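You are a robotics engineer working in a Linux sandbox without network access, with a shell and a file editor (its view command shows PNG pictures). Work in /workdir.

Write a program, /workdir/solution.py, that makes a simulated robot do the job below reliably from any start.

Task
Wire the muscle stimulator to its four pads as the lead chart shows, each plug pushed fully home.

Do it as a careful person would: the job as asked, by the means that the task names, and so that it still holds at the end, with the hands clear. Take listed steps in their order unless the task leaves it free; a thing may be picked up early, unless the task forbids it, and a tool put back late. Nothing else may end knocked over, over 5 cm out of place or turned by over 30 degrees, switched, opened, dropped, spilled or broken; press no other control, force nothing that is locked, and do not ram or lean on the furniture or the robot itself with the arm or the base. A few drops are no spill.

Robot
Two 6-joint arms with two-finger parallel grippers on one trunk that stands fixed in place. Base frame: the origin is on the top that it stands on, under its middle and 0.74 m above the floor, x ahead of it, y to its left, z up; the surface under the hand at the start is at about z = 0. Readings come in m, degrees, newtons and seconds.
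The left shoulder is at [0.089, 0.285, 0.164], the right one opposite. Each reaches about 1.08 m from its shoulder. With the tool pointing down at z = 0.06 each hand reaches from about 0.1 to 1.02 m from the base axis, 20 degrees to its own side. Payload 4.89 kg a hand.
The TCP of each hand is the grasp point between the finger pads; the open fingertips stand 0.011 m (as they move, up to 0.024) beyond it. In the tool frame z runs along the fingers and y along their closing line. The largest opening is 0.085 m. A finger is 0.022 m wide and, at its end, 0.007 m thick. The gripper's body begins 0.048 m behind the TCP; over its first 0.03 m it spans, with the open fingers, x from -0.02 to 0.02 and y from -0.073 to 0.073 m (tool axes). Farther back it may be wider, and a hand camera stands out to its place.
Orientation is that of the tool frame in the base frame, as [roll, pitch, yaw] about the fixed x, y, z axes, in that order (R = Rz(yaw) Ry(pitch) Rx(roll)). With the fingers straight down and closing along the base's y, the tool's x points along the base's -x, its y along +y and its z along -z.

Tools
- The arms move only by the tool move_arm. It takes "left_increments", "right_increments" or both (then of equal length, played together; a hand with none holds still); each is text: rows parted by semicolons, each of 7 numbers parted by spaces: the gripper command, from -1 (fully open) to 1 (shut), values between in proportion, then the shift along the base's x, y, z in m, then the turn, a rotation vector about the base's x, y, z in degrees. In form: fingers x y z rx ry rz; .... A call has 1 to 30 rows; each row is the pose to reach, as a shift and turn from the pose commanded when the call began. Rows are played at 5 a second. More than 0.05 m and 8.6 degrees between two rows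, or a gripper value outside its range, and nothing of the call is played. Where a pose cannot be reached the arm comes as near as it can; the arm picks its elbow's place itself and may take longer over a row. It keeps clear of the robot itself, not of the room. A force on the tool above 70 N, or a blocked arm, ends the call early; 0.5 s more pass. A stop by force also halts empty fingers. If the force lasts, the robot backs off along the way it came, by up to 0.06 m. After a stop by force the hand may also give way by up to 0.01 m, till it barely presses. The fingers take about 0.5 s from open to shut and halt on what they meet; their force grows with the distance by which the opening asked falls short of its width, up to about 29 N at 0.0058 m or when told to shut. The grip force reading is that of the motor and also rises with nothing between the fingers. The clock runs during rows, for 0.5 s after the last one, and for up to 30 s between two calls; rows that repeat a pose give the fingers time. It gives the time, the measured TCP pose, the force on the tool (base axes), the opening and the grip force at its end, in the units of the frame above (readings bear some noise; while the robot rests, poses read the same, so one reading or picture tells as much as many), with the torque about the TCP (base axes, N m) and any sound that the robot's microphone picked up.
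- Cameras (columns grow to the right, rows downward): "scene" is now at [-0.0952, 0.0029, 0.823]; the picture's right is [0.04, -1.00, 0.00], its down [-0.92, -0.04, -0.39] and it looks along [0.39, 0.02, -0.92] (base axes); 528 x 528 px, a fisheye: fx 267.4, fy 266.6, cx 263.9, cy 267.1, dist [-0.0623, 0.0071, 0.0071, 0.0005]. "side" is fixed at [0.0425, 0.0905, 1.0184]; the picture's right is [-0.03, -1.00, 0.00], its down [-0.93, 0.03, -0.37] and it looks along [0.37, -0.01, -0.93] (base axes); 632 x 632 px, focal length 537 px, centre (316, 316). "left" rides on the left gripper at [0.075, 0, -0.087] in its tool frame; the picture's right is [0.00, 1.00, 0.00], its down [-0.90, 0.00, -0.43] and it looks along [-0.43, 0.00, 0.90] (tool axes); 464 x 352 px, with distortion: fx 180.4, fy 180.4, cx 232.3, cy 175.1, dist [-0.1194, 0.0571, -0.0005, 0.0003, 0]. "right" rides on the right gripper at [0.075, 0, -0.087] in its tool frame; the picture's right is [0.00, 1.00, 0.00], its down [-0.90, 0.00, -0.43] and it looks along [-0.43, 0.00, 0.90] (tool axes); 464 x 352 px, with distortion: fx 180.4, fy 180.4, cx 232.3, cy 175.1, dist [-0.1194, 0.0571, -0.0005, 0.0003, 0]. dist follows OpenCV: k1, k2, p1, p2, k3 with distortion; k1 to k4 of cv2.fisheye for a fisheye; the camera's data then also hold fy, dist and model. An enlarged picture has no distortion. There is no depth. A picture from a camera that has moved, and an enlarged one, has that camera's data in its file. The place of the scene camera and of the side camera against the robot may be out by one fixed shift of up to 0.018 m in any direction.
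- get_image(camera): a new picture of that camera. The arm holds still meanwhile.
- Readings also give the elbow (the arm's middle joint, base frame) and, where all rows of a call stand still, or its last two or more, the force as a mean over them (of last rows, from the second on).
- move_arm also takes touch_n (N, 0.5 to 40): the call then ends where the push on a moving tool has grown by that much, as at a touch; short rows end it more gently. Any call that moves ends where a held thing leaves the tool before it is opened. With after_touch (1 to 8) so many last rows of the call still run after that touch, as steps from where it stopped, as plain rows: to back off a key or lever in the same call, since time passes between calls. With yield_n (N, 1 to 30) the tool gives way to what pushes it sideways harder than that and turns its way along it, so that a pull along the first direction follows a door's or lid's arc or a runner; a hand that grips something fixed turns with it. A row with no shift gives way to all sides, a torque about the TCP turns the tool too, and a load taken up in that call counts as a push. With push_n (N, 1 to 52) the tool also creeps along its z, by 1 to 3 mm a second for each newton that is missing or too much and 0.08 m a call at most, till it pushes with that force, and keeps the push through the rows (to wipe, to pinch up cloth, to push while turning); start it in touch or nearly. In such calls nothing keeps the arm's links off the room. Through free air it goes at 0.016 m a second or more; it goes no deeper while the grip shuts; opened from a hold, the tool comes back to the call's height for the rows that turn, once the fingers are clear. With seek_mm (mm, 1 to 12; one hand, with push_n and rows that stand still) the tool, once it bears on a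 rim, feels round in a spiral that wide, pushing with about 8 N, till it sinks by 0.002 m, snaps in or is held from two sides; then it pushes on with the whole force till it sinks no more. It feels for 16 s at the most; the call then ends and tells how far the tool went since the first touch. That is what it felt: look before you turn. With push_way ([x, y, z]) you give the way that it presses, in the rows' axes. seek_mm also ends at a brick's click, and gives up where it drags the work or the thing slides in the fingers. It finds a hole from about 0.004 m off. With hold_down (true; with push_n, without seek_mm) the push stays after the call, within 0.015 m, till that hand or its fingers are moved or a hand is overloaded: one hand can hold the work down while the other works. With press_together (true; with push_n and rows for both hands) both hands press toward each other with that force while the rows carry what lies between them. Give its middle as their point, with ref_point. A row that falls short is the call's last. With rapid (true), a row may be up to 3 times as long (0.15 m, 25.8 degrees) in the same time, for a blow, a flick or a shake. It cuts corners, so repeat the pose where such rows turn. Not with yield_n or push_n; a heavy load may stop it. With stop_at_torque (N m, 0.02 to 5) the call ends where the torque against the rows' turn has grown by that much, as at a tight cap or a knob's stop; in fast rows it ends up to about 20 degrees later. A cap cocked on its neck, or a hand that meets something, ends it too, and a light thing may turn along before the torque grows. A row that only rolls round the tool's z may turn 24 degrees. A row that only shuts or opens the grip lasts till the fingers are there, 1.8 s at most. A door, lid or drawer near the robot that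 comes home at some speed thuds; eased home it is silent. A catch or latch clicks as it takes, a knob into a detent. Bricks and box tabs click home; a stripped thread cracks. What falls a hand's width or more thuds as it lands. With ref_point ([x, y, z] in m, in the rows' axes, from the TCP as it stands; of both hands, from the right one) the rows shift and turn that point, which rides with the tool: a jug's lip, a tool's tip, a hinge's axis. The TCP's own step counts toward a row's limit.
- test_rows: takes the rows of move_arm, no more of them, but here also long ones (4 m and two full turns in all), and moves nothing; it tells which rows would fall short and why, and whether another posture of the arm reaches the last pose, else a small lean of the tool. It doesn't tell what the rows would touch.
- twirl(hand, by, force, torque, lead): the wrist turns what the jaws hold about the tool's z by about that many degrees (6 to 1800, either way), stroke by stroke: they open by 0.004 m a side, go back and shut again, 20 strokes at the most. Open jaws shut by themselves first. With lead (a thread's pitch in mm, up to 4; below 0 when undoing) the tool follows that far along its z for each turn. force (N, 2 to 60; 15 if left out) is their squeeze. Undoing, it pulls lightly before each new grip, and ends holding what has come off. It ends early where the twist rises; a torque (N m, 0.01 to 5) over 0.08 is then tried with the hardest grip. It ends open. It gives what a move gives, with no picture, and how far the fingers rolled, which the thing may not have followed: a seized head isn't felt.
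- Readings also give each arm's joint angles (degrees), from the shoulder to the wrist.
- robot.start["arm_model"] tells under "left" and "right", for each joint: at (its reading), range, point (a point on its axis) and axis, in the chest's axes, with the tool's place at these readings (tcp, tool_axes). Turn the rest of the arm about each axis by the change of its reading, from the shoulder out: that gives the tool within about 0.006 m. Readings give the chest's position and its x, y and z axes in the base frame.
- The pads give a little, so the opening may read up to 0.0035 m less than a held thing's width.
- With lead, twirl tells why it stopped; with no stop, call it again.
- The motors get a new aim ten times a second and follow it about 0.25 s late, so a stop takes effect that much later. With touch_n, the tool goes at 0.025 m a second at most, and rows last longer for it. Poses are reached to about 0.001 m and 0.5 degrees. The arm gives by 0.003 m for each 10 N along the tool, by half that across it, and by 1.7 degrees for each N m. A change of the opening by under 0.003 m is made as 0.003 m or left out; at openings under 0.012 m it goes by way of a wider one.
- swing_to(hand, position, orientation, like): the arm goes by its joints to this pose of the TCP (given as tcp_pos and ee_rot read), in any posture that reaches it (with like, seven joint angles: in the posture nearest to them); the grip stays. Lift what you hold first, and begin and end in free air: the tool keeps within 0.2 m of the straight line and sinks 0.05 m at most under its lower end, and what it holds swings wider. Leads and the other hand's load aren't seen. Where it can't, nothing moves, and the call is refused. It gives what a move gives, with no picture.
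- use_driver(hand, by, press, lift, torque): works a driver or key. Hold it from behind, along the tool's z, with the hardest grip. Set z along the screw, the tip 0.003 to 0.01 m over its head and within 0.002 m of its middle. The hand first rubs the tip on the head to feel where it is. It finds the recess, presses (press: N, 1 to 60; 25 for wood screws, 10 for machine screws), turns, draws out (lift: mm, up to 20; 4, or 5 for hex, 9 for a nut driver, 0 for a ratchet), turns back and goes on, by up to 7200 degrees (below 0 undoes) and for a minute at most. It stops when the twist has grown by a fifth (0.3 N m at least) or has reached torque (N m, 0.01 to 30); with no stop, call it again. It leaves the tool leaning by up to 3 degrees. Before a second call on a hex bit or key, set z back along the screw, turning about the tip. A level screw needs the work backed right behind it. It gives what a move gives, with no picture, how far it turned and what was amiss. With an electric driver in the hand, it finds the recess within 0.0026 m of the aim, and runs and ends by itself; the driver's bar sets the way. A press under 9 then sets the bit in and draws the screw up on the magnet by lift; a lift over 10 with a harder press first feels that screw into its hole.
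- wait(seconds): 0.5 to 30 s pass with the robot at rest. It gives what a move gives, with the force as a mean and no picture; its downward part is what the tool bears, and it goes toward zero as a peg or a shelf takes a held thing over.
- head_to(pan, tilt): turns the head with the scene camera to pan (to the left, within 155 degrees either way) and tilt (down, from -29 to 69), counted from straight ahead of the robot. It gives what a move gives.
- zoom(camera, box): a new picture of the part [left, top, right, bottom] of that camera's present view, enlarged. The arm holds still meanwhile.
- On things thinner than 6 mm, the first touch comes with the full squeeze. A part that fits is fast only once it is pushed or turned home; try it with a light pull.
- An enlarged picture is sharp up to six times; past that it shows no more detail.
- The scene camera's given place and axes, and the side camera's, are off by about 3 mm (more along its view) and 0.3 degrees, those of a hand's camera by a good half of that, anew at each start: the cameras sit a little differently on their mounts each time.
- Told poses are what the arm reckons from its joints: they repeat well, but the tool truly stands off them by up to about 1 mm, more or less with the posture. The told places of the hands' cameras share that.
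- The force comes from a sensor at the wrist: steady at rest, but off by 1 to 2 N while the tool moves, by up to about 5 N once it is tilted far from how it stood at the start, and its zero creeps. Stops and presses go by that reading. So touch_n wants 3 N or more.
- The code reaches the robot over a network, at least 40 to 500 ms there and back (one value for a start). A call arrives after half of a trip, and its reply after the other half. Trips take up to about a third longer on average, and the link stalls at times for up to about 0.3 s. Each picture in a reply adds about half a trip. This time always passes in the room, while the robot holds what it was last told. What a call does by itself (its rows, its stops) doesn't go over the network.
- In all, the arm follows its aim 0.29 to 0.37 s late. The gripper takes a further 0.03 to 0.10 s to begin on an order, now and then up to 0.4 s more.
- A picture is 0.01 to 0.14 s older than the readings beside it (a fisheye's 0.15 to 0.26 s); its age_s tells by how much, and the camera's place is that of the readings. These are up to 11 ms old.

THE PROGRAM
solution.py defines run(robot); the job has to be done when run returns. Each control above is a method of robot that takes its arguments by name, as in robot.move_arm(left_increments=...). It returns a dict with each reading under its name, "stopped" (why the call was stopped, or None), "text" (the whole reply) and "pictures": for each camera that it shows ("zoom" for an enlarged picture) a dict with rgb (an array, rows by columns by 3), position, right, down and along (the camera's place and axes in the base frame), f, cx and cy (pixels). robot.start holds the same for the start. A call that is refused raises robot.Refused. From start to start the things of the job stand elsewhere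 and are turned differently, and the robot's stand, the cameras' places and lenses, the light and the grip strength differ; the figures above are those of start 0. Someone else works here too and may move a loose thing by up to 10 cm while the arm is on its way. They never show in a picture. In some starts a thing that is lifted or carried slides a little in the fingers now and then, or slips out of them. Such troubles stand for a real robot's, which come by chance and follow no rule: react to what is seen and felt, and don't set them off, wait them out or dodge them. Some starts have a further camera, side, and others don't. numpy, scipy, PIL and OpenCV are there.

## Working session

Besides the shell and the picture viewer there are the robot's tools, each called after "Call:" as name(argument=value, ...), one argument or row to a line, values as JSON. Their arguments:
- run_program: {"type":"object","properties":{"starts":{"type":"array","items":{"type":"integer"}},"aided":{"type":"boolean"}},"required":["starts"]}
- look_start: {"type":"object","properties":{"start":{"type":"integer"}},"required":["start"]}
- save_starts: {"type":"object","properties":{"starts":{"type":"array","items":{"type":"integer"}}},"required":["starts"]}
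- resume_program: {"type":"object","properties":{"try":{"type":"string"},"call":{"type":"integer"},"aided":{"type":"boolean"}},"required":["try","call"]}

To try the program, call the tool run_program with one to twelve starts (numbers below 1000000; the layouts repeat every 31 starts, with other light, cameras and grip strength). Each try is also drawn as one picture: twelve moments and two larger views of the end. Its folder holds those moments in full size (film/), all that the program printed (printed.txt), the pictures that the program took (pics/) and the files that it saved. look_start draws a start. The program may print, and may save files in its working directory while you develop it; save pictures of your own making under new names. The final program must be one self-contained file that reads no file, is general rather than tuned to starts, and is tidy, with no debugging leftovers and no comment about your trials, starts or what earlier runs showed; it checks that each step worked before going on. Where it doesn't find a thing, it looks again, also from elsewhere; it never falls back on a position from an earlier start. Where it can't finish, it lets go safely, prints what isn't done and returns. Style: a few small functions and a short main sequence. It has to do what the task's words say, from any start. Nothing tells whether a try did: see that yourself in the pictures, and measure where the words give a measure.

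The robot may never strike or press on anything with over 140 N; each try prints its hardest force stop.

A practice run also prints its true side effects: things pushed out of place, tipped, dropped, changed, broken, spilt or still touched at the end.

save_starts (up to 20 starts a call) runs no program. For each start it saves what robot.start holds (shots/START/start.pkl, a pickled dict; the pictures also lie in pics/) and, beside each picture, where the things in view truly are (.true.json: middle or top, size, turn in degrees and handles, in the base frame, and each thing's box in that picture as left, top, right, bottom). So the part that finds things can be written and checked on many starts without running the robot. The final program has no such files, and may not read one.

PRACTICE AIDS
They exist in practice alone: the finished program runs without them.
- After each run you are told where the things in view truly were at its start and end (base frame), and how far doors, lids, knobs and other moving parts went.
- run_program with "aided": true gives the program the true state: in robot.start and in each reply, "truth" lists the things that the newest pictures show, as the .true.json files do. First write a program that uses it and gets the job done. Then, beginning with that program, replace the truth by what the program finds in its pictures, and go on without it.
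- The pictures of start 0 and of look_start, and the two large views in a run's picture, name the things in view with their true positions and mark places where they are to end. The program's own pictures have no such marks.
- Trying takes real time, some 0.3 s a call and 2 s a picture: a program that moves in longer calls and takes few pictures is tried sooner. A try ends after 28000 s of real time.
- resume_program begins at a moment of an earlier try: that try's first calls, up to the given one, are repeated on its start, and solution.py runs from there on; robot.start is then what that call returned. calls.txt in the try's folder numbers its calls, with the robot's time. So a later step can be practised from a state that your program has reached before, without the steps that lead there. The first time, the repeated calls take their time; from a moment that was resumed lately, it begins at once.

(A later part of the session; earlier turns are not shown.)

```bash
cd /workdir && cat src/p4_plugs.py
```

```text
# ---------------------------------------------------------------- taking a plug

GAPE, MOST_WINDING = 0.026, 240
LEANS = {'pad': (48, 42, 55, 36), 'output': (7, 16, -5, -12, -20)}


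def tool_axes(way, across, lean):
    """Tool axes with the fingers leaning from 'across' toward 'way', and the camera on that side."""
    way, side, across = plug_axes(way, across).T
    z = np.sin(np.radians(lean)) * way + np.cos(np.radians(lean)) * across
    return np.c_[np.cross(side, z), side, z]


def grasp_pose(spot, lean, behind, height):
    """TCP pose with the pads' lowest corner this far behind and above a spot."""
    R = tool_axes(heading(spot[3]), -UP, lean)
    corner = spot[:3] + height * UP - behind * heading(spot[3])
    return corner - R @ [-PAD_HALF * np.sign(lean), 0, FINGERTIP], R


def plug_grasp(plug, lean):
    """TCP pose that takes a lying plug by the rear part of its body."""
    height, slope = PLUG_RADIUS - 0.0004, np.radians(abs(lean))
    span = min(height / np.tan(slope), 2 * PAD_HALF * np.cos(slope)) - height * np.tan(slope)
    return grasp_pose(plug, lean, 0.006 + max(-lean / 2000, 0) + np.sign(lean) * span / 2, 0.0004)


def planned_hold(lean):
    """The middle and the axis, in the tool frame, of a plug taken with this lean."""
    p, R = plug_grasp(np.zeros(4), lean)
    return (PLUG_RADIUS * UP - p) @ R, X @ R


def in_base(pose, hold):
    return pose[0] + pose[1] @ hold[0], pose[1] @ hold[1]


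def backed(pose, distance):
    return shifted(pose, -distance * pose[1][:, 2])


def grasp_room(scene, hand, colour, spot, grasp, opening, own):
    """The least gap round the hand as it comes down on a lead's spot, leaving out that lead within this half width."""
    gaps = [room(scene, hand, shifted(grasp, spot[2] * UP), backed(grasp, 0.045), backed(grasp, 0.09))]
    for other, marks in scene.marks.items():
        x, y, z = ((at_height(marks, spot[2] + 0.003) - grasp[0]) @ grasp[1]).T
        apart = np.max([abs(x) - PAD_HALF, abs(y) - opening / 2 - 0.007, z - FINGERTIP], 0)
        gaps.append(0.004 + 3 * apart[(abs(y) > own) | (other != colour)].min(initial=1))
    return min(gaps)


def plug_room(scene, lead, plug, hand, lean, own=0.011):
    """The room for taking a plug, also if it should prove to lie a little askew."""
    askew = [plug_grasp(plug + [0, 0, plug[2], twist], lean) for twist in (-12, 12)]
    return min(grasp_room(scene, hand, lead.colour, plug, plug_grasp(plug, lean), GAPE, own), 0.012 + room(scene, hand, *askew))


def usable_grips(scene, lead, end):
    """(cost, hand, lean of the fingers, spin at the hole) for each way in which this end can be put in, the best first."""
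    for least in (-0.001, -0.007, -0.014):
        grips = [(0.001 * rank + choice[1] + 0.005 * lead.grips_tried.count((end, hand, lean)), hand, lean,
                  spin(hand, entry_pose(planned_hold(lean), *scene.hole(lead, end), choice[0], 0)))
                 for hand, (rank, lean) in product(MIRROR, enumerate(LEANS[end]))
                 if (choice := choose_across(scene, lead, end, hand, planned_hold(lean), least))]
        if any(lead.grips_tried.count((end, *grip[1:3])) < 2 for grip in grips):
            break
    if not grips:
        raise Trouble(f'its {end} is out of reach')
    return sorted(grips)


def winding(plug, hand, lean, final):
    """How far the hand turns from taking a plug to this final spin; too far, and the cord winds round it."""
    return abs(spin(hand, plug_grasp(plug, lean)) - final)


def setbacks_at(lead, spot):
    return sum(near(spot, [other], 0.025) for other in lead.setbacks)


def lies_well(scene, lead):
    """Whether a loose lead lies near its pad, under nothing and with nothing tall in between."""
    marks, plugs, hole = scene.marks[lead.colour], np.array(scene.plugs[lead.colour]), scene.hole(lead, 'pad')[0]
    if len(plugs) < 2 or not (near(plugs, [hole], 0.47) & scene.by_the_board(plugs)).all():
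        return False
    tall = np.vstack([scene.clutter, footprint(scene.poses['output'], CASE)[:, :2]])
    return lead.moved or not (pinned_by(scene, lead) or near(np.linspace(marks[::10], hole[:2], 20), tall, 0.012).any())


def choose_plug(scene, lead, grips):
    """(plug, end, hand, lean) for the lead's next plug, such that a loose second one can be taken after it; or None."""
    plugs, (end, *later) = scene.plugs[lead.colour], grips
    if later and not lies_well(scene, lead):
        return None

    def gap(option):
        plug, _, hand, lean = option
        second = [max(plug_room(scene, lead, other, *grip[1:3], 1) for grip in grips['output'])
                  for other in plugs if other is not plug]
        return min([plug_room(scene, lead, plug, hand, lean)] + [max(gap, 0.003) if lead.moved else gap for gap in second])
    options = []
    for plug, (cost, hand, lean, final) in product(plugs, grips[end]):
        wound, setbacks = winding(plug, hand, lean, final), setbacks_at(lead, plug)
        if setbacks < 2 and wound < MOST_WINDING + 60 * (lead.tries >= 3):
            cost += distance_to(plug, [scene.hole(lead, end)[0]]) / 1000 + 0.004 * setbacks + max(wound - 140, 0) / 15000
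            options.append((cost, (plug, end, hand, lean)))
    return best_of(options, gap)


def sight(arm, colour, spot, z, finder):
    """Of the poses that the finder picks out in the hand camera's view, the one most like this spot."""
    step = 0.001
    xy = grid(spot[:2] - 0.06, spot[:2] + 0.06, step)
    view = top_view([arm.look(spot[:3] + z * UP, 2.2)], at_height(xy, spot[2] + z))
    found = [other + [0, 0, spot[2], 0]
             for other in finder(lead_mask(view, colour, step), xy, step, spot[3] + np.arange(-45, 46, 3))
             if near(other, [spot], 0.03)]
    if not found:
        raise Trouble(f'the {colour} lead is not where it was')
    return min(found, key=lambda other: np.linalg.norm(other[:2] - spot[:2]) + abs(other[3] - spot[3]) / 2000)


def come_down(arm, scene, grasp, leeway):
    """Lower the open fingers to a grasp; whatever lies beneath them may stop them short by this leeway."""
    if clearance(scene, arm.hand, grasp) < -0.012:
        raise Trouble('there is no room for the hand')
    arm.go(shifted(backed(grasp, 0.012), 0.01 * UP), 0.03)
    arm.play(straight(arm.told, grasp, 0.004), touch_n=6)
    if np.linalg.norm(arm.pose[0] - grasp[0]) > leeway:
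        raise Trouble('something lies in the way of the fingers')


def pick_plug(arm, scene, lead, plug, lean):
    """Pick a plug off the table; gives its middle and axis in the tool frame."""
    arm.opening = GAPE
    travel(arm, scene, backed(plug_grasp(plug, lean), 0.09))
    plug = sight(arm, lead.colour, plug, PLUG_RADIUS, find_plugs)
    come_down(arm, scene, plug_grasp(plug, lean), 0.0028)
    middle = plug[:3] + PLUG_RADIUS * UP
    pic = arm.look(middle, 4.5)
    middle, axis = fit_plug(pic, lead.colour, middle, heading(plug[3]), (0.003, 0.003, 0.003, 5, 3))
    if cord_beside(pic, middle - 0.002 * UP, axis, HUES, (-0.02, 0.009), (0.008, 0.0125)):
        lead.setbacks.append(plug[:2])
        raise Trouble('a cord lies across its plug')
    if abs(ahead := (middle - plug[:3]) @ heading(plug[3])) > 0.0012:
        arm.play([shifted(arm.told, ahead * heading(plug[3]))])
    sag = turn(Y, 0.5 + lean / 20)  # The weight of the cord turns the plug a little in the fingers.
    hold = (middle - arm.pose[0]) @ arm.pose[1] * [1, 0, 1], sag @ unit(axis @ arm.pose[1] * [1, 0, 1])
    DEBUG.append(('hold', *hold))
    arm.take(scene.anchor(lead))
    arm.go(shifted(arm.told, 0.08 * UP), 0.02)
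    return check_hold(arm, lead.colour, hold)


def check_hold(arm, colour, hold):
    """How the plug sits in the fingers now."""
    if not 0.009 < arm.width < 0.0135:
        raise Trouble(f'the {colour} plug is not in the fingers')
    pic = arm.look(in_base(arm.pose, hold)[0] + 0.003 * arm.pose[1] @ hold[1], 4.5)
    middle, axis = in_base(arm.pose, hold)
    off = (fit_plug(pic, colour, middle, axis, (0.004, 0.003, 0.0002, 0.1, 0.1))[0] - middle) @ arm.pose[1]
    aside = hold[0][1] + off[1]
    aside += finger_middle(pic, shifted(arm.pose, aside * arm.pose[1][:, 1]), arm.width, 0.0008)
    DEBUG.append(('aside', round(float(hold[0][1] + off[1]) * 1e3, 2), round(float(aside) * 1e3, 2), round(float(off @ hold[1]) * 1e3, 1)))
    return hold[0] * [1, 0, 1] + aside * Y + off @ hold[1] * hold[1], hold[1]


def leaving(pose):
    """Two poses that take the open fingers off a lead: backward, then upward."""
    return backed(pose, 0.05), shifted(backed(pose, 0.05), 0.07 * UP)


def let_go(arm, opening=GAPE):
    arm.release(opening)
    clear, above = leaving(arm.told)
    arm.play(straight(arm.told, clear, 0.02) + straight(clear, above, 0.03))


# ---------------------------------------------------------------- plugging in

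MISSES = (0, 0), (0, 1.6), (0, -1.6), (1.5, 0), (-1.5, 0), (0, 3.2), (0, -3.2)


def entry_pose(hold, hole, way, across, depth):
    """TCP pose that puts the held pin's tip this deep into a hole, with the fingers leaning to 'across'."""
    R = plug_axes(way, across) @ plug_axes(hold[1], UP).T
    return hole + (depth - PIN - BODY / 2) * way - R @ hold[0], R


def viewpoints(hold, end, hole, way, across):
    """Poses on the way to a hole: to take in the whole thing, to aim, to come down from, and just before the hole."""
    pose = entry_pose(hold, hole, way, across, 0)
    if end == 'pad':
        return [(hole + 0.16 * UP - 0.05 * across, tool_axes(way, across, 62)),
                *(shifted(pose, z * UP) for z in (0.04, 0.025, 0.005))]
    return [shifted(pose, by) for by in (0.05 * way + 0.06 * UP - 0.08 * across, 0.025 * way + 0.068 * UP,
                                         0.046 * UP - 0.006 * way, -0.006 * way)]


def stretch(hand, pose):
    """The share of its length that the arm needs for a pose."""
    q = inverse(hand, pose)
    return 9 if q is None else np.cos(np.radians(q[2] / 2))


def can_bear(scene, hand, pose):
    """Whether the arm has room at a pose over the stimulator, also once it has come down and given way under its push."""
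    if clearance(scene, hand, pose, alone=True) < 0.004:
        return False
    sunk = forward(hand, inverse(hand, pose))[1] - [0, 0, 0.045, 0]
    return min(scene.gap_to(sunk), (sunk[:, 2] - sunk[:, 3]).min()) > 0.005


def brace_options(scene, hand):
    """Costs and poses for pressing on the stimulator with this hand, and the balls that then cover its arm."""
    if hand not in scene.braces:
        found = []
        for v, side, lean, yaw in product((-0.083, 0, 0.083), range(-120, 121, 20), (15, 35, 55, 68), (-90, 0, 90, 180)):
            R = turn(heading(side + 90), lean) @ tool_axes(heading(yaw), -UP, 0)
            pose = placed(scene.poses['output'], [0.025, v, CASE_TOP + 0.02]) - FINGERTIP * R[:, 2], R
            if stretch(hand, pose) < 0.97 and can_bear(scene, hand, pose):
                found.append((lean / 10000, pose, arm_balls(hand, inverse(hand, pose))))
        scene.braces[hand] = found
    return scene.braces[hand]


def arm_gaps(options, hand, poses):
    """For each of the other arm's options, the room that it leaves this one at these poses, also as it bears down."""
    if not options or any(inverse(hand, pose) is None for pose in poses):
        return np.array([-1])
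    theirs = np.array([balls for *_, balls in options])
    return np.min([arms_apart(arm_balls(hand, inverse(hand, pose)) + [0, 0, sunk, 0], theirs)
                   for pose in poses for sunk in (0, 0.025)], 0)


def fouls_case(scene, pose):
    """Whether the inner knuckles, which are wider than the fingers, would meet the stimulator's top edge."""
    case = scene.poses['output']
    u, v, height = ((hand_balls(pose, KNUCKLE_EDGES)[:, :3] - case[:3]) @ turn(UP, case[3])).T
    return (inside(u, v, CASE) & (height < CASE_TOP)).any()


def choose_across(scene, lead, end, hand, hold, least=-0.015):
    """The way that the fingers lean to at the hole, and its cost; None if they have no room there."""
    (hole, way), taken_at = scene.hole(lead, end), scene.arms[hand].taken_at
    if end == 'pad':
        options = [(abs(a - 90) / 30000, heading(a) * MIRROR[hand]) for a in range(-90, 270, 15)]
    else:
        options = [(a ** 2 / 400000, turn(way, a) @ -UP) for a in range(-55, 56, 5)]
    if end == 'pad' and taken_at is not None:
        options = [(cost + max(abs(spin(hand, entry_pose(hold, hole, way, across, 0)) - spin(hand, taken_at)) - 140, 0) / 15000,
                    across) for cost, across in options]

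    def gap(option):
        poses = [*viewpoints(hold, end, hole, way, option[0]), entry_pose(hold, hole, way, option[0], PIN)]
        if end in lead.seated:
            poses[2:4] = backed(poses[-1], 0.04), shifted(poses[-1], -lead.gaps[end] * way)
        if fouls_case(scene, poses[-1]):
            return -1
        free = min(room(scene, hand, *poses, *leaving(poses[-1]) * (end == 'pad')),
                   *((0.985 - stretch(hand, pose)) / 3 for pose in poses))
        if end == 'pad' or free < least:
            return free
        return min(free, arm_gaps(brace_options(scene, OTHER[hand]), hand, poses[-2:]).max() / 2)
    choice = best_of([(cost, (across, cost)) for cost, across in options], gap, 0.008, least)
    return choice and (choice[0], choice[1] + max(0.008 - gap(choice), 0))


def locate(scene, end, pic):
    """Find the board or the stimulator again in a picture; True if it is about where it was."""
    before = scene.poses[end]
    pose = find_flat([pic], end, before[:2] - 0.12, before[:2] + 0.12, before[3] + np.arange(-30, 31, 3), 0.3)
    if pose is None:
        raise Trouble(f'the {THINGS[end]} is not where it was')
    still = np.linalg.norm(pose[:2] - before[:2]) < 0.03 and abs(pose[3] - before[3]) < 10
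    scene.poses[end] = fit_flat(pic, end, pose) if still else pose
    scene.map_obstacles()
    return still


def carry(arm, scene, lead, end, hold):
    """Bring the held plug over its hole and find the thing again there; gives the way the fingers lean to."""
    for _ in range(3):
        choice = choose_across(scene, lead, end, arm.hand, hold)
        if choice is None:
            raise Trouble('there is no room to put its plug in')
        goal, via = viewpoints(hold, end, *scene.hole(lead, end), choice[0])[0], []
        if arm.anchor is not None and np.linalg.norm(goal[0] - arm.told[0]) > 0.2:
            tops = [(at_height(arm.anchor[:2], z), goal[1]) for z in (0.38, 0.34, 0.3, 0.26, 0.22)]
            via = [top for top in tops if clearance(scene, arm.hand, top) > 0][:1]
        travel(arm, scene, goal, via, 0.035)
        if locate(scene, end, arm.look(placed(scene.poses[end], 0.04 * UP), 1.25)):
            better = choose_across(scene, lead, end, arm.hand, hold) if end == 'output' else None
            return (better if better and better[0] @ choice[0] > 0.9 else choice)[0]
    raise Trouble(f'the {THINGS[end]} does not keep still')


def depth_of(arm, hold, hole, way):
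    middle, axis = in_base(arm.pose, hold)
    return (middle + (BODY / 2 + PIN) * axis - hole) @ way


def take_aim(arm, scene, lead, end, hold, across):
    """Measure the thing from close by; gives its hole and the way in."""
    hole, way = scene.hole(lead, end)
    arm.go(viewpoints(hold, end, hole, way, across)[1], 0.03)
    middle = hole if end == 'pad' else placed(scene.poses[end], [0.01, 0, CASE_TOP])
    scene.poses[end] = fit_flat(arm.look(middle, 2 if end == 'pad' else 1.5), end, scene.poses[end])
    return scene.hole(lead, end)


def brace(scene, lead, hand, way):
    """Set the other hand over the stimulator, clear of this one; gives the force that it has to press with.

    The farther it stands beside the line of the push, the harder it has to press.
    """
    arm, at = scene.arms[OTHER[hand]], scene.arms[hand].pose
    options, braces = [], brace_options(scene, arm.hand)
    for (cost, pose, _), gap in zip(braces, arm_gaps(braces, hand, [at, shifted(at, 0.01 * way)])):
        aside = abs(np.cross(backed(pose, -FINGERTIP)[0] - at[0], way)[2])
        tried = sum(angle_of(pose[1] @ R.T) < 35 for R in lead.braces_tried)
        options.append((cost + aside ** 2 + 0.01 * tried, (pose, gap, aside)))
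    for _ in range(4):
        choice = best_of(options, lambda option: min(option[1], 0.015 + clearance(scene, arm.hand, backed(option[0], 0.06))),
                         0.025, -0.045)
        if choice is None:
            break
        arm.opening = 0
        try:
            travel(arm, scene, backed(choice[0], 0.06))
        except Trouble:
            options = [pair for pair in options if angle_of(pair[1][0][1] @ choice[0][1].T) > 35]
            continue
        arm.bracing = True
        lead.braces_tried.append(choice[0][1])
        arm.play(straight(arm.told, choice[0], 0.02))
        return min(32 + 130 * choice[2], 50)
    raise Trouble('there is no room to hold the stimulator')


def bear_down(arm, force, against=None):
    """Press on the stimulator's top and keep pressing; the arm is springy, so it leans against a push that is to come."""
    press = {'push_n': force, 'push_way': [0, 0, -1], 'hold_down': True}
    arm.play([arm.told] * 8, **press)
    for attempt in range(6):
        lacking = np.zeros(3) if against is None else 12 * against - arm.force * [1, 1, 0]
        if arm.force[2] < force / 2:
            arm.play([arm.told] * 8, **press)
        elif np.linalg.norm(lacking) > 3 and attempt < 4:
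            arm.play([shifted(arm.told, -0.0003 * lacking * share) for share in (0.5, 1, 1, 1)], **press)
        else:
            return
    raise Trouble(f'the {arm.hand} hand does not bear on the stimulator')


def ease_off(arm):
    """Take the hand off the stimulator; the arm has given way by as much as it pressed."""
    arm.play(straight(arm.told, shifted(arm.told, (0.0006 * max(arm.force[2], 0) + 0.004) * UP), 0.01))
    arm.play(straight(arm.told, backed(arm.told, 0.06), 0.03))
    arm.bracing = False


def cord_in_gap(arm, hold, hole):
    """Whether a cord lies between a held plug and the pad below it, as thick in the picture as it would be there."""
    pic, step = arm.look(hole + 0.008 * UP, 4), 0.0002
    middle, axis = in_base(arm.pose, hold)
    gap = (hole - middle) @ axis - BODY / 2
    v, w = np.moveaxis(grid((-0.014, -0.008), (0.014, gap + 0.008), step), -1, 0)
    view = top_view([pic], hole + v[..., None] * arm.pose[1][:, 1] + w[..., None] * UP)
    for colour in HUES:
        mask = cv2.morphologyEx(np.uint8(tint(view, colour) > 0.4), cv2.MORPH_CLOSE, disc(0.0012, step))
        thick, bulky = (cv2.morphologyEx(mask, cv2.MORPH_OPEN, disc(width, step)) for width in (0.0024, 0.0046))
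        cord = (thick > cv2.dilate(bulky, disc(0.002, step))) & inside(v, w, (-0.0065, 0.0065, 0, gap - 0.001))
        DEBUG.append(('gap', colour, round(cord.sum() * step ** 2 * 1e6, 1)))
        if cord.sum() * step ** 2 > 7e-6:
            return True
    return False


def shed_cords(arm, scene, hold, hole, across):
    """Bring the pin down to a pad with no cord under the plug: where one gets there, sweep in from a side instead."""
    low = entry_pose(hold, hole, -UP, across, -0.0015)
    sides = [0.032 * turn(UP, a) @ across for a in (90, 0, -90, 180)]
    for side in [side for side in sides if room(scene, arm.hand, shifted(low, side)) > -0.003][:3]:
        if not cord_in_gap(arm, hold, hole):
            return
        beyond = -0.7 * side * (room(scene, arm.hand, shifted(low, -0.7 * side)) > -0.003)
        corners = [arm.told] + [shifted(low, by) for by in (0.05 * UP, 0.05 * UP + side, side, beyond, 0.003 * UP)]
        arm.follow(through(corners, 0.0125))


def duck_under(scene, hand, above, before, way, wide):
    """Corners of a way down to an output, a little back, that passes under cords hanging from the top.

    The wide way is farther back and toward the board.
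    """
    side = np.sign(scene.poses['pad'][1] - scene.poses['output'][1]) * np.cross(UP, way)
    for back, aside in product(np.linspace(0.048 if wide else 0.018, 0, 7), (0.014 * wide, 0)):
        high, low = (shifted(pose, aside * side - back * way) for pose in (above, before))
        if room(scene, hand, high, low, between(low, before, 0.5)) > min(room(scene, hand, before), 0.005):
            DEBUG.append(('duck', back, aside))
            return [shifted(high, 0.025 * UP), low, before]
    return [above, before]


def find_hole(arm, hold, hole, way, across, force):
    """Try the pin lightly at and round the aim; True once it enters."""
    for miss in MISSES:
        aim = hole + plug_axes(way, across)[:, 1:] @ miss / 1000
        arm.follow([entry_pose(hold, aim, way, across, -0.0025)])
        arm.play(straight(arm.told, entry_pose(hold, aim, way, across, 0.007), 0.001), touch_n=force)
        DEBUG.append(('peck', miss, round(float(depth_of(arm, hold, hole, way)) * 1e3, 1), hold))
        if depth_of(arm, hold, hole, way) > 0.0027:
            return True
        arm.follow([entry_pose(hold, aim, way, across, -0.005)])
    return False


def push(arm, hold, hole, way, force):
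    left = max(PIN - depth_of(arm, hold, hole, way), 0.002)
    arm.play(straight(arm.told, shifted(arm.told, (left + 0.009) * way), 0.0016), touch_n=force)
    if abs(arm.force @ way) > 6:
        arm.play([shifted(arm.pose, -0.0005 * way)])


def push_home(scene, lead, arm, end, hold, hole, way):
    """Push the entered plug till it snaps home; where it binds, a new grip lets it set itself straight."""
    helper = scene.arms[OTHER[arm.hand]]
    weight = brace(scene, lead, arm.hand, way) if end == 'output' else 0
    for again, force in enumerate((17, 25, 32)):
        if again:
            arm.grip(0.017)
            arm.grip(0)
        if weight:
            bear_down(helper, weight, way)
        push(arm, hold, hole, way, force)
        lead.gaps[end] = max(PIN - depth_of(arm, hold, hole, way), 0)
        if end == 'pad' and depth_of(arm, hold, hole, way) < 0.0065:
            raise Trouble(f'the {lead.colour} plug stands beside its hole')
        DEBUG.append(('pushed', round(float(depth_of(arm, hold, hole, way)) * 1e3, 1), (in_base(arm.pose, hold)[0] + BODY / 2 * in_base(arm.pose, hold)[1] - hole) @ plug_axes(way, arm.pose[1][:, 2]) * 1e3))
        if 'snap' in arm.heard:
            lead.snapped.add(end)
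            if lead.gaps.pop(end) < 0.001:
                break
    if weight:
        ease_off(helper)
        retire(helper, scene)


def approach(arm, scene, end, hold, hole, way, across, again):
    """Bring the held plug before its hole; gives the corners of the way that it came."""
    corners = viewpoints(hold, end, hole, way, across)[2:]
    if end == 'output':
        ducked = duck_under(scene, arm.hand, *corners, way, again)
        if arm.play(through([arm.told, *ducked], 0.02)):
            return ducked
    arm.follow(through([arm.told, *corners], 0.03))
    if end == 'pad':
        shed_cords(arm, scene, hold, hole, across)
    return corners


def leave_output(arm, corners):
    """Let go of a plug in its output and go back the way that the hand came, so that no cord catches on it."""
    arm.release(GAPE)
    arm.play(through([arm.told, *(backed(pose, 0.016) for pose in [arm.told, *corners[::-1]])], 0.02))


def plug_in(scene, lead, plug, end, hand, lean):
    """Pick up a plug and put it into this end's hole. A plug that does not snap into an output is drawn out again once."""
    arm = scene.arms[hand]
    lead.grips_tried.append((end, hand, lean))
    hold = pick_plug(arm, scene, lead, plug, lean)
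    across = carry(arm, scene, lead, end, hold)
    lead.moved = True
    for again, force in enumerate((6, 9)):
        hole, way = take_aim(arm, scene, lead, end, hold, across)
        hold = check_hold(arm, lead.colour, hold)
        corners = approach(arm, scene, end, hold, hole, way, across, again)
        if find_hole(arm, hold, hole, way, across, force):
            lead.seated.add(end)
            lead.gaps[end] = PIN - depth_of(arm, hold, hole, way)
            arm.docked = end == 'output'
            push_home(scene, lead, arm, end, hold, hole, way)
            if end in lead.snapped or end == 'pad' or again:
                lead.tries = 0
                return let_go(arm) if end == 'pad' else leave_output(arm, corners)
            arm.go(corners[-1], 0.003)
            arm.docked = False
            lead.unplug(end)
        arm.follow(through([arm.told, *corners[::-1]], 0.025))
    raise Trouble(f'the {lead.colour} plug does not enter its hole')


def push_again(scene, lead, end):
    """Take hold of a plug that stands out of its hole, and push it home."""
    _, hand, lean, _ = usable_grips(scene, lead, end)[0]
    arm, hold = scene.arms[hand], planned_hold(lean)
    arm.opening = GAPE
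    lead.grips_tried.append((end, hand, lean))
    lead.setbacks.append(scene.hole(lead, end)[0][:2])
    across = carry(arm, scene, lead, end, hold)
    hole, way = take_aim(arm, scene, lead, end, hold, across)
    grasp = entry_pose(hold, hole, way, across, PIN - lead.gaps[end])
    arm.go(backed(grasp, 0.04), 0.03)
    arm.go(grasp, 0.005, touch_n=8)
    arm.grip(0)
    if not 0.009 < arm.width < 0.0165:
        lead.unplug(end)
        raise Trouble(f'the {lead.colour} plug is not in the fingers')
    push_home(scene, lead, arm, end, hold, hole, way)
    let_go(arm)
```

```bash
cd /workdir && cat src/p5_cords.py
```

```text
# ---------------------------------------------------------------- moving things out of the way

PINCH, GYRATION, FORECOURT = 0.02, 0.075, (-0.18, -0.05, -0.11, 0.11)
FEET = [(SHOULDER * mirror * [1, 1, 0], 0.075) for mirror in MIRROR.values()] + [(0.02 * X, 0.045)]


def pinch_pose(spot, flip, lean, height=0.0):
    return grasp_pose(spot + [0, 0, 0, flip], lean, 0, height)


def is_plug(scene, lead, spot):
    return any(spot is plug for plug in scene.plugs[lead.colour])


def tip_pose(case, hand, stance, height):
    """TCP pose with one tip of the shut fingers this high over the stimulator's end on this hand's side."""
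    side, (twist, lean, roll) = -MIRROR[hand][1], stance
    inward = heading(case[3] - side * 90)
    R = turn(inward, roll) @ turn(np.cross(inward, UP), lean) @ tool_axes(heading(case[3] + twist), -UP, 0)
    tip = R @ [-PAD_HALF * np.sign(R[2, 0].round(2)), -0.007 * np.sign(R[2, 1]), FINGERTIP]
    return placed(case, [0, side * (CASE[3] - 0.008 - lean / 8000), CASE_TOP + height]) - tip, R


def tip_options(scene, hand):
    """Costs and stances for tipping the stimulator with this hand, and the balls that then cover its arm."""
    found = []
    for stance in product((0, 180), (20, 35, 50), (0, -25, 25)):
        pose = tip_pose(scene.poses['output'], hand, stance, 0.02)
        if can_bear(scene, hand, pose) and clearance(scene, hand, shifted(pose, 0.08 * UP), alone=True) > 0.002:
            found.append(((stance[1] + abs(stance[2])) / 5000, stance, arm_balls(hand, inverse(hand, pose))))
    return found


def lifting(hand, grasp, height=0.35):
    """Poses that draw the fingers back from a pinch, then raise them upright and clear of the arm's own base."""
    clear, top, base = backed(grasp, 0.09), at_height(grasp[0][:2], height), SHOULDER * MIRROR[hand]
    top[0] = max(top[0], base[0] + np.sqrt(max(0.27 ** 2 - (top[1] - base[1]) ** 2, 0)))
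    upright = tool_axes(np.cross(UP, grasp[1][:, 1]), -UP, 0)
    return straight(grasp, clear, 0.03) + straight(clear, (top, upright), 0.03)


def pinches(scene, lead, places, onward, tipper=None):
    """Unlike ways (hand, spot, stance, note) of taking a lead at one of the (cost, spot, note) places, the best first.

    The hand also needs room at the poses that onward gives for it. If a hand has to tip the stimulator meanwhile,
    the other one takes the lead and leaves it room.
    """
    hands, tips = ([OTHER[tipper]], tip_options(scene, tipper)) if tipper else (MIRROR, [])
    stances = list(product((0, 180), (0, -20, 20), (0, -20, 20, -35, 35)))
    options = [(cost + (abs(lean) + abs(twist)) / 4000 + 0.004 * (spot[1] * MIRROR[hand][1] > 0.15)
                + 0.02 * setbacks_at(lead, spot), (hand, spot, (flip + twist, lean), note))
               for (cost, spot, note), hand, (flip, twist, lean) in product(places, hands, stances)
               if setbacks_at(lead, spot) < 2]

    def gap(option):
        hand, spot, stance, note = option
        grasp, widths = pinch_pose(spot, *stance), (GAPE, 0.011) if is_plug(scene, lead, spot) else (PINCH, 0.006)
        least = grasp_room(scene, hand, lead.colour, spot, grasp, *widths)
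        if least <= -0.002:
            return least
        poses = onward(hand, grasp, note)
        return min(least, room(scene, hand, *poses), 0.008 + arm_gaps(tips, hand, [grasp, *poses]).max() if tipper else 1)

    def alike(a, b):
        return a[0] == b[0] and near(a[1], [b[1]], 0.04) and heading(a[1][3] + a[2][0]) @ heading(b[1][3] + b[2][0]) > 0
    while choice := best_of(options, gap, least=-0.002):
        yield choice
        options = [pair for pair in options if not alike(pair[1], choice)]


def pinch(arm, scene, lead, spot, stance):
    """Take a lead between the fingertips. A plug keeps them too far apart to catch another cord as well."""
    thick = is_plug(scene, lead, spot)
    arm.opening = GAPE if thick else PINCH
    travel(arm, scene, backed(pinch_pose(spot, *stance), 0.09))
    if thick:
        spot = sight(arm, lead.colour, spot, PLUG_RADIUS, partial(find_plugs, least=0.45))
    else:
        spot = sight(arm, lead.colour, spot, 0.0015, partial(find_cord, apart=0.003))
    come_down(arm, scene, pinch_pose(spot, *stance, -0.001), 0.0105)
    middle, others = spot[:3] + 0.003 * UP, [colour for colour in HUES if colour != lead.colour]
    if not thick and cord_beside(arm.look(middle, 4.5), middle, heading(spot[3] + stance[0]), others,
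                                 (-0.016, 0.013), (0, PINCH / 2)):
        raise Trouble('another cord lies between the fingers')
    arm.take(scene.anchor(lead))
    if not 0.0012 < arm.width < 0.0135:
        raise Trouble('it is not in the fingers')
    arm.play([shifted(arm.told, 0.005 * UP)])


def pinned_by(scene, lead):
    """The end ('pad', 'output') whose thing may stand on the cord of a lead that lies as it was found; or None."""
    if lead.moved or lead.seated:
        return None
    hidden = scene.cover('output')
    onward = [(spot[:3] + t * heading(spot[3]))[:2] for spot in scene.cords[lead.colour] if near(spot, hidden, 0.025)
              for t in np.linspace(-0.12, 0.12, 25)]
    marks, case = scene.marks[lead.colour], hidden if lead.snags else footprint(scene.poses['output'], CASE)
    if near(np.vstack([marks, *onward]), case, 0.008).any():
        return 'output'
    return 'pad' if near(marks, footprint(scene.poses['pad'], BOARD), 0.008).any() else None


def must_go(scene, lead):
    """Whether a loose lead lies under something, or where the hands need room before the outputs."""
    before = footprint(scene.poses['output'], FORECOURT)
    return bool(pinned_by(scene, lead)) or not lead.seated and near(scene.marks[lead.colour], before, 0.005).sum() > 50


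def along_cord(start, spots, longest, limit):
    """The length of the shortest chain of links, each about in line with the cord, from a start to each spot."""
    poses = np.array([start, *spots])
    links = poses[:, None, :2] - poses[:, :2]
    lengths, yaws = np.linalg.norm(links, axis=-1), np.radians(poses[:, 3])
    askew = abs(links[..., 0] * np.cos(yaws) + links[..., 1] * np.sin(yaws)) < 0.75 * lengths
    askew[0] &= np.isfinite(start[3])
    return dijkstra(lengths * ~(askew | askew.T) * (lengths < longest), indices=0, limit=limit)[1:]


def loose_end_places(scene, lead):
    """(cost, spot, hang) for lifting a half-wired lead; hang is the most cord that can lie beyond the spot."""
    spots, plugs, anchor = scene.cords[lead.colour], scene.plugs[lead.colour], scene.anchor(lead)
    runs = 0.85 * along_cord(np.r_[scene.shadow(anchor), 0, np.nan], spots, 0.1, CORD)
    hangs = CORD - np.where(np.isfinite(runs), runs, distance_to(np.reshape(spots, (-1, 4)), [anchor]))
    for plug in plugs:
        hangs = np.minimum(hangs, 0.02 + along_cord(np.r_[placed(plug, -0.02 * X), plug[3]], spots, 0.032, 0.14))
    return [(0, plug, 0) for plug in plugs] + [(0.01 + hang / 6, spot, hang) for spot, hang in zip(spots, hangs) if hang < 0.3]


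def lift_places(scene, lead, pinned):
    """(cost, spot, hang) for lifting a loose lead: mid-cord, but close to a plug if it has to be drawn from under something."""
    marks, plugs = scene.marks[lead.colour], scene.plugs[lead.colour]
    ends, places = [placed(plug, 0.005 * X)[:2] for plug in plugs] or [marks[marks[:, 0].argmin()]], []
    for spot in scene.cords[lead.colour] + plugs:
        hang = min(distance_to(spot, ends), CORD / 2)
        if not pinned:
            places.append(((CORD / 2 - hang) / 5, spot, hang))
        elif hang < 0.13:
            places.append(((abs(hang - 0.04) + abs(spot[1] - scene.poses[pinned][1])) / 5, spot, hang))
    return places


def free_places(scene, lead, length, farthest):
    """(cost, place) pairs: free places for the plugs of a lead whose cord is laid out along the place's heading."""
    hard = np.vstack([scene.clutter] + [ring(foot, radius, 24)[0][:, :2] for foot, radius in FEET]
                     + [footprint(scene.poses[end], box)[:, :2] for end, (box, _) in SHAPES.items()])
    soft = np.vstack([marks for colour, marks in scene.marks.items() if colour != lead.colour]
                     + [footprint(scene.poses['output'], FORECOURT)[:, :2]] * (not lead.seated))
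    xy = grid((0.14, -0.34), (0.56, 0.9), 0.025).reshape(-1, 2)
    yaws = np.arange(-180, 180, 15) if lead.seated else np.arange(-120, 121, 15)
    hole, costs = scene.hole(lead, next(iter(lead.seated), 'pad'))[0][:2], []
    far = np.linalg.norm(xy - hole, axis=1)
    parking = np.inf if not must_go(scene, lead) else 0.02 if scene.lies_away(lead) and not lead.moved else 0.15
    detour = np.where((far < farthest) & (scene.by_the_board(xy) | bool(lead.seated)), 0, parking)
    for yaw in yaws:
        if lead.seated:  # The cord should run on toward its seated end, and not double back over the plug.
            course = (1 - unit(hole - xy) @ heading(yaw)[:2]) / 30 + np.maximum(0.27 - far, 0) / 6
        else:
            course = np.maximum(far - 0.25, 0) / 10 + abs(yaw) / 30000
        line = xy[:, None] + np.linspace(-0.035, length + 0.02, 10)[:, None] * heading(yaw)[:2]
        gaps = [distance_to(line, points, 0.1) for points in (hard, soft)]
        plugs, cord = np.minimum(*gaps)[:, :3].min(1), gaps[0].min(1)
        surveyed = inside(line[..., 0], line[..., 1], (0.07, 0.64, -0.46, min(scene.wall, 1) - 0.05)).all(1)
        costs.append(np.where((plugs > 0.025) & (cord > 0.015) & surveyed, detour, np.inf)
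                     + np.maximum(0.075 - plugs, 0) + np.maximum(0.06 - cord, 0) / 2
                     + np.maximum(0.04 - gaps[1], 0).mean(1) / 3 + course)
    return sorted([(row[k], np.r_[spot, 0, yaws[k]]) for spot, row in zip(xy, np.transpose(costs))
                   for k in row.argsort()[:7:2] if row[k] < np.inf], key=lambda pair: pair[0])


def takeable(scene, place, grips):
    """The share of the plugs that one of these grips could take, of those that come to lie about at this place."""
    plugs = [place + [*aside * heading(place[3] + 90), 180 + twist]
             for aside, twist in ((-0.03, -33), (0.03, -16), (0, 0), (-0.03, 16), (0.03, 33))]
    return np.mean([any(winding(plug, hand, lean, final) < MOST_WINDING - 10
                        and all(clearance(scene, hand, backed(plug_grasp(plug, lean), back)) > 0.003 for back in (0, 0.09))
                        for _, hand, lean, final in grips) for plug in plugs])


def landings(scene, lead, grips, start, places):
    """(cost, place) pairs: of the free places, some good ones near the start where the lead's plugs could be taken."""
    found = []
    for cost, place in places:
        if len(found) > 40 and cost > sorted(pair[0] for pair in found)[20]:
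            break
        shares = np.array([takeable(scene, place, choices) for choices in grips.values()])
        tried = sum(near(place, [other], 0.06) and heading(place[3]) @ heading(other[3]) > 0.85 for other in lead.landings)
        if shares[0]:
            found.append((cost + 0.06 * (1 - shares).sum() + 0.03 * tried + distance_to(place, [start]) / 60, place))
    return found


def laying(drop):
    """The hand's way, from the place where a hanging plug is set down, that lays out the cord above it."""
    if drop < 0.35:
        return np.array([[0, 0, drop + 0.04], [drop + 0.02, 0, 0.034 if drop else 0.028]])
    return np.array([[0, 0.03, drop + 0.04], [0.22, 0.03, drop - 0.18], [0.22, -0.03, drop - 0.23], [CORD - drop, -0.03, 0.036]])


def leashed(poses, anchor, reach):
    """The poses, each drawn toward the anchor, if there is one, till it is within this reach."""
    if anchor is None:
        return poses
    return [(anchor + (p - anchor) * min(reach / np.linalg.norm(p - anchor), 1), R) for p, R in poses]


def skirting(hand, corners):
    """Poses from corner to corner that go round the arm's own shoulder, close to which it cannot follow them."""
    line = [corners[0]]
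    for p, R in (pose for a, b in zip(corners, corners[1:]) for pose in straight(a, b, 0.025)):
        out = (p - SHOULDER * MIRROR[hand]) * [1, 1, 0]
        line += straight(line[-1], (p + max(0.19 - np.linalg.norm(out), 0) * unit(out), R), 0.03)
    return line[1:]


def plan_carry(scene, lead, grips, hand, spot, stance, hang):
    """A place where a pinched lead's plugs can be taken, how high to lift it, and poses that lay it out there; or None."""
    grasp, anchor, reach = pinch_pose(spot, *stance), scene.anchor(lead), CORD - hang - 0.04
    drop = min(hang, 0.14) if lead.seated else CORD - hang
    tops = leashed([lifting(hand, grasp, z)[-1] for z in (min(drop + 0.21, 0.62), min(drop + 0.15, 0.54), 0.35)], anchor, reach)
    top, steps = next((pose for pose in tops if clearance(scene, hand, pose) > 0), tops[-1]), laying(drop)
    plug = min(scene.plugs[lead.colour], key=lambda plug: distance_to(spot, [plug]), default=None)
    if plug is None or hang > 0.15:
        sides = {90: 0, -90: 0}
    else:
        ahead = heading(plug[3]) if plug is spot else plug[:3] - spot[:3]
        facing = 180 * int(ahead @ heading(spot[3] + stance[0]) > 0)
        sides = {facing: 0} if hang < 0.02 else {facing: 0, facing - 45: 0.003, facing + 45: 0.003, 90: 0.01, -90: 0.01}

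    def corners(place, side):
        R = tool_axes(heading(place[3] + side), -UP, 0)
        return leashed([(p, R) for p in placed(place, [[*steps[0, :2], min(top[0][2], 0.54)], *steps])], anchor, reach)

    def poses(option):
        return skirting(hand, [top, *corners(*option)])
    farthest = np.sqrt(max(reach ** 2 - drop ** 2, 0.22 ** 2)) if lead.seated else 1
    places = (pair for pair in free_places(scene, lead, steps[:, 0].max(), min(farthest, 0.42))
              if any(room(scene, hand, *corners(pair[1], side)) > 0.002 for side in sides))
    choice = best_of([(cost + sides[side] + abs((place[3] + side - spot[3] - stance[0] + 180) % 360 - 180) / 30000, (place, side))
                      for cost, place in landings(scene, lead, grips, spot, places) for side in sides],
                     lambda option: room(scene, hand, *poses(option)[::-2]))
    DEBUG.append(('landing', hand, spot, stance, hang, choice))
    return choice and (choice[0], top[0][2], poses(choice))


def plan_move(scene, lead, grips):
    """(hand, spot, stance, hang, place, height, poses) for carrying a lead to where its loose plugs can be taken."""
    marks, pinned, anchor = scene.marks[lead.colour], pinned_by(scene, lead), scene.anchor(lead)
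    if not len(marks):
        raise Trouble('it is not in view')
    places = loose_end_places(scene, lead) if lead.seated else lift_places(scene, lead, pinned)
    tipper = 'right' if marks[:, 1].mean() > scene.poses['output'][1] else 'left'

    def onward(hand, grasp, hang):
        return leashed(lifting(hand, grasp, 0.25 if lead.seated else 0.35)[::-3], anchor, CORD - hang)
    for choice in islice(pinches(scene, lead, places, onward, tipper if pinned == 'output' else None), 5):
        if carrying := plan_carry(scene, lead, grips, *choice):
            return *choice, *carrying
    raise Trouble('there is no room to move it')


def tip_up(arm, scene, stroke):
    """Bear on the stimulator's end on this arm's side and draw it outward, so that its other end comes up."""
    options, lifter = tip_options(scene, arm.hand), scene.arms[OTHER[arm.hand]]
    gaps = arm_gaps(options, lifter.hand, [lifter.pose, *lifting(lifter.hand, lifter.pose)[::-3]])
    choice = best_of([(cost, (stance, gap)) for (cost, stance, _), gap in zip(options, gaps)], lambda option: option[1],
                     least=-0.012)
    if choice is None:
        raise Trouble('there is no room to tip the stimulator off it')
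    arm.opening = 0
    travel(arm, scene, tip_pose(scene.poses['output'], arm.hand, choice[0], 0.1), least=-0.012)
    with suppress(Trouble):  # The other hand may hide it.
        locate(scene, 'output', arm.look(placed(scene.poses['output'], 0.04 * UP), 1.25))
    arm.bracing, inward = True, MIRROR[arm.hand][1] * heading(scene.poses['output'][3] + 90)
    for inset in (0, 0.005, 0.01):
        arm.go(shifted(tip_pose(scene.poses['output'], arm.hand, choice[0], 0.02), inset * inward), 0.02)
        bear_down(arm, 52)
        arm.play(straight(arm.told, shifted(arm.told, -stroke * inward), 0.002))
        if arm.force[2] > 25:
            return -stroke * inward
        arm.go(shifted(arm.told, 0.05 * UP), 0.02)
    raise Trouble('the finger slips off the stimulator')


def move_lead(scene, lead, hand, spot, stance, hang, place, height, path):
    """Lift a lead, feeling whether it snags, and carry it to where its plugs can be taken."""
    arm, helper, tries = scene.arms[hand], scene.arms[OTHER[hand]], min(lead.snags, 2)
    pinned = pinned_by(scene, lead) == 'output'
    pinch(arm, scene, lead, spot, stance)
    drag = tip_up(helper, scene, 0.02 + 0.003 * tries) if pinned else None
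    feel = {'touch_n': 5 + tries} if pinned or tries or lead.seated or is_plug(scene, lead, spot) else {}
    free = arm.play(leashed(lifting(hand, arm.told, height), arm.anchor, CORD - hang), 6, **feel)
    if not free:
        lead.snags += 1
        arm.play(straight(arm.told, shifted(arm.taken_at, 0.015 * UP), 0.02), touch_n=6)
        let_go(arm, GAPE)
    if pinned:
        helper.play(straight(helper.told, shifted(helper.told, -0.75 * drag), 0.002))
        ease_off(helper)
        retire(helper, scene)
    if not free:
        raise Trouble('it does not come up freely')
    arm.follow(straight(arm.told, path[0], 0.025) + path[1:], **feel if lead.seated and hang else {})
    lead.moved = True
    lead.landings.append(place)
    let_go(arm, GAPE)


def lies_at_foot(scene, lead):
    """Whether a lead lies against a foot of the robot, close to it or where the foot hides it."""
    feet = [(scene.shadow(np.linspace(foot, foot + 0.14 * UP, 8)), radius + 0.02) for foot, radius in FEET]
    return any(near(scene.marks[lead.colour], *foot).sum() > 5 for foot in feet)


def hover_views(scene, place):
    """Two pictures of a place from a hand that hovers over it, from sides unlike each other's and the head's."""
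    def hover(yaw):
        return at_height(place[:2], 0.22) - 0.04 * heading(yaw), tool_axes(heading(yaw), -UP, 0)
    options = [(heading(yaw)[:2] @ unit(scene.eye[:2] - place[:2]) / 100, (hand, hover(yaw - 55), hover(yaw + 55)))
               for hand, yaw in product(MIRROR, range(0, 360, 20))]
    if (choice := best_of(options, lambda option: room(scene, *option))) is None:
        raise Trouble('there is no room to look at it')
    arm, pics = scene.arms[choice[0]], []
    arm.opening = PINCH
    for pose in choice[1:]:
        travel(arm, scene, pose)
        pics.append(arm.look(at_height(place[:2], 0.04), 1.3))
    retire(arm, scene)
    return pics


def in_space(scene, colour, pics):
    """A lead's marks, each raised along the head camera's ray to where these pictures show the cord too, or else NaN."""
    shares = np.linspace(0, 0.16, 100)[:, None]
    rays = (1 - shares) * at_height(scene.marks[colour], 0)[:, None] + shares * scene.eye
    seen = np.min([sample(cv2.dilate(tint(log_colours(pic), colour), np.ones((4, 4))), project(pic, rays)) for pic in pics], 0)
    best = ndimage.gaussian_filter1d(np.minimum(seen, 0.6), 2).argmax(1)
    return np.where(seen.max(1, keepdims=True) > 0.4, rays[range(len(rays)), best], np.nan)


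def arched_places(scene, lead, pad, output):
    """(cost, spot, length) for pinching a cord that is wired between these points, about this length of it from the pad."""
    if not (spots := scene.cords[lead.colour]):
        raise Trouble('it is not in view')
    runs = 0.85 * np.nan_to_num(along_cord(np.r_[scene.shadow(pad), 0, np.nan], spots, 0.1, CORD), posinf=0)
    costs = abs(runs - (CORD - np.linalg.norm(pad - output)) / 2) / 5 + [0.01 * setbacks_at(lead, spot) for spot in spots]
    pics, places = hover_views(scene, 0.7 * spots[costs.argmin()][:3] + 0.3 * pad), []
    cords = {colour: in_space(scene, colour, pics) for colour in HUES if len(scene.marks[colour])}
    others = np.nan_to_num(np.vstack([-UP] + [cords[colour] for colour in cords if colour != lead.colour]), nan=-1)
    for spot, length, cost in zip(spots, runs, costs):
        points = cords[lead.colour][near(scene.marks[lead.colour], [spot], 0.015)]
        points = points[np.isfinite(points[:, 0])]
        if len(points) > 25:
            middle = np.median(points, 0)
            _, spread, (way, _) = np.linalg.svd(points[:, :2] - middle[:2], full_matrices=False)
            crowding = max(0.03 - distance_to(middle, others[others[:, 2] > middle[2] - 0.02]), 0)
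            pose = np.r_[middle[:2], max(middle[2] - 0.014, 0), np.degrees(np.arctan2(way[1], way[0]))]
            places.append((cost + points[:, 2].std() + spread[1] / spread[0] / 50 + crowding, pose,
                           max(length, np.linalg.norm(middle - pad))))
    return places


def plan_draw(scene, pad, output, hand, grasp, length):
    """Poses that take a pinched cord over its pad plug and down beyond it, away from the robot; or None."""
    away, (start, R) = unit(unit((pad - output) * [1, 1, 0]) + 0.7 * X), grasp
    rest = max(CORD - length - 0.04, np.linalg.norm(start - output))

    def poses(goal):
        corners = start, at_height(0.8 * start[:2] + 0.2 * goal[:2], 0.13), at_height(goal[:2], 0.13), goal
        return leashed(leashed(through([(p, R) for p in corners], 0.005), output, rest), pad, length + 0.02)
    options = [(abs(veer) / 5000 + z / 5, at_height(pad[:2], z) + max(length - 0.05, 0.05) * turn(UP, veer) @ away)
               for veer, z in product(range(-60, 61, 20), (0.045, 0.07, 0.11))]
    goal = best_of(options, lambda goal: room(scene, hand, *poses(goal)[:8:-6]))
    DEBUG.append(('draw', hand, grasp[0], length, goal))
    return None if goal is None else poses(goal)


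def plan_tug(scene, lead):
    """(hand, grasp, poses) for drawing a wired cord away from the robot."""
    ends = [scene.seated_body(lead, end, BODY + SLEEVE)[-1] for end in THINGS]
    options = [(cost + abs(lean) / 4000, (hand, pinch_pose(spot, flip, lean), length)) for (cost, spot, length), hand, flip, lean
               in product(arched_places(scene, lead, *ends), MIRROR, (0, 180), (0, -20, 20))]
    while choice := best_of(options, lambda way: room(scene, way[0], shifted(way[1], 0.012 * UP), backed(way[1], 0.09))):
        hand, grasp, _ = choice
        if path := plan_draw(scene, *ends, *choice):
            return hand, grasp, path
        options = [(cost, way) for cost, way in options if way[0] != hand or rows_apart(way[1], grasp, 0.008) > 4]
    raise Trouble('there is no room to take it')


def tug_cord(scene, lead):
    """Draw a wired cord away from the robot, gently enough to leave its plugs in."""
    hand, grasp, path = plan_tug(scene, lead)
    arm = scene.arms[hand]
    lead.setbacks.append(scene.shadow(grasp[0]))
    arm.opening = GAPE
    travel(arm, scene, backed(grasp, 0.09))
    come_down(arm, scene, grasp, 0.0105)
    arm.grip(0)
    if not 0.0006 < arm.width < 0.008:
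        raise Trouble('it is not in the fingers')
    arm.play(path, 30, touch_n=4)
    let_go(arm)


def slid(case, aside, stroke):
    """Where a push on the stimulator's front, this far left of its middle, takes it."""
    turning = -stroke * aside / (GYRATION ** 2 + aside ** 2)
    return case + np.r_[(stroke + turning * aside) * heading(case[3]), np.degrees(turning)]


def plan_slide(scene):
    """(hand, pose, stroke) for sliding the stimulator back a little, if no hand fits between it and the robot.

    Its outer end, which has nothing behind it, should go farthest. The inner hand lies along its front and cannot turn it.
    """
    case, first, options = scene.poses['output'], scene.first.poses['output'], []
    way, outer = heading(case[3]), np.sign(case[1] - scene.poses['pad'][1])
    blockers = np.vstack([scene.clutter, footprint(scene.poses['pad'], BOARD)[:, :2]])
    wanted = 0.245 - distance_to(placed(case, SOCKETS), [foot for foot, _ in FEET]).min()
    for hand, aside, stroke in product(MIRROR, outer * np.array([0.02, 0.04, 0.055, 0.07]), np.linspace(0.01, 0.06, 11)):
        end = slid(case, aside * (MIRROR[hand][1] != outer), stroke)
        turned = abs(end[3] - first[3]) + abs(end[3] - case[3])  # It may turn more than foreseen.
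        if wanted < max(stroke, 0.024) or not near(end, [first], 0.044) or turned > 25 \
                or near(footprint(end, CASE), blockers, 0.003).any():
            continue
        outcome = abs(end[3] + 7 * outer) / 1000 - (end - case)[:3] @ way / 3 + abs(aside) / 50
        for lean, tilt, before in product((12, 7), range(-70, 71, 10), (0.03, 0.016)):
            R = tool_axes(way, turn(way, tilt) @ -UP, lean)
            pose = placed(case, [CASE[0] - before, aside, 0.042]) - R @ [PAD_HALF, 0, FINGERTIP], R
            options.append((outcome + abs(tilt) / 20000 - lean / 3000 - before / 3, (hand, pose, stroke)))
    return best_of(options, lambda option: room(scene, option[0], option[1], backed(option[1], 0.06)), 0.01, -0.005)


def slide_back(scene, _, hand, pose, stroke):
    """Feel for the stimulator's front with shut fingers, and push it back by this stroke."""
    arm, way = scene.arms[hand], heading(scene.poses['output'][3])
    arm.opening = 0
    travel(arm, scene, backed(pose, 0.06), least=-0.01)
    arm.go(pose, 0.02, touch_n=6)
    arm.play(straight(arm.told, shifted(arm.told, 0.06 * way), 0.003), touch_n=4)
    if 'force' not in (arm.stopped or ''):
        raise Trouble('the stimulator is not where it was')
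    arm.go(shifted(arm.told, (stroke + 0.002) * (way + 0.1 * UP)), 0.003, touch_n=35)
```

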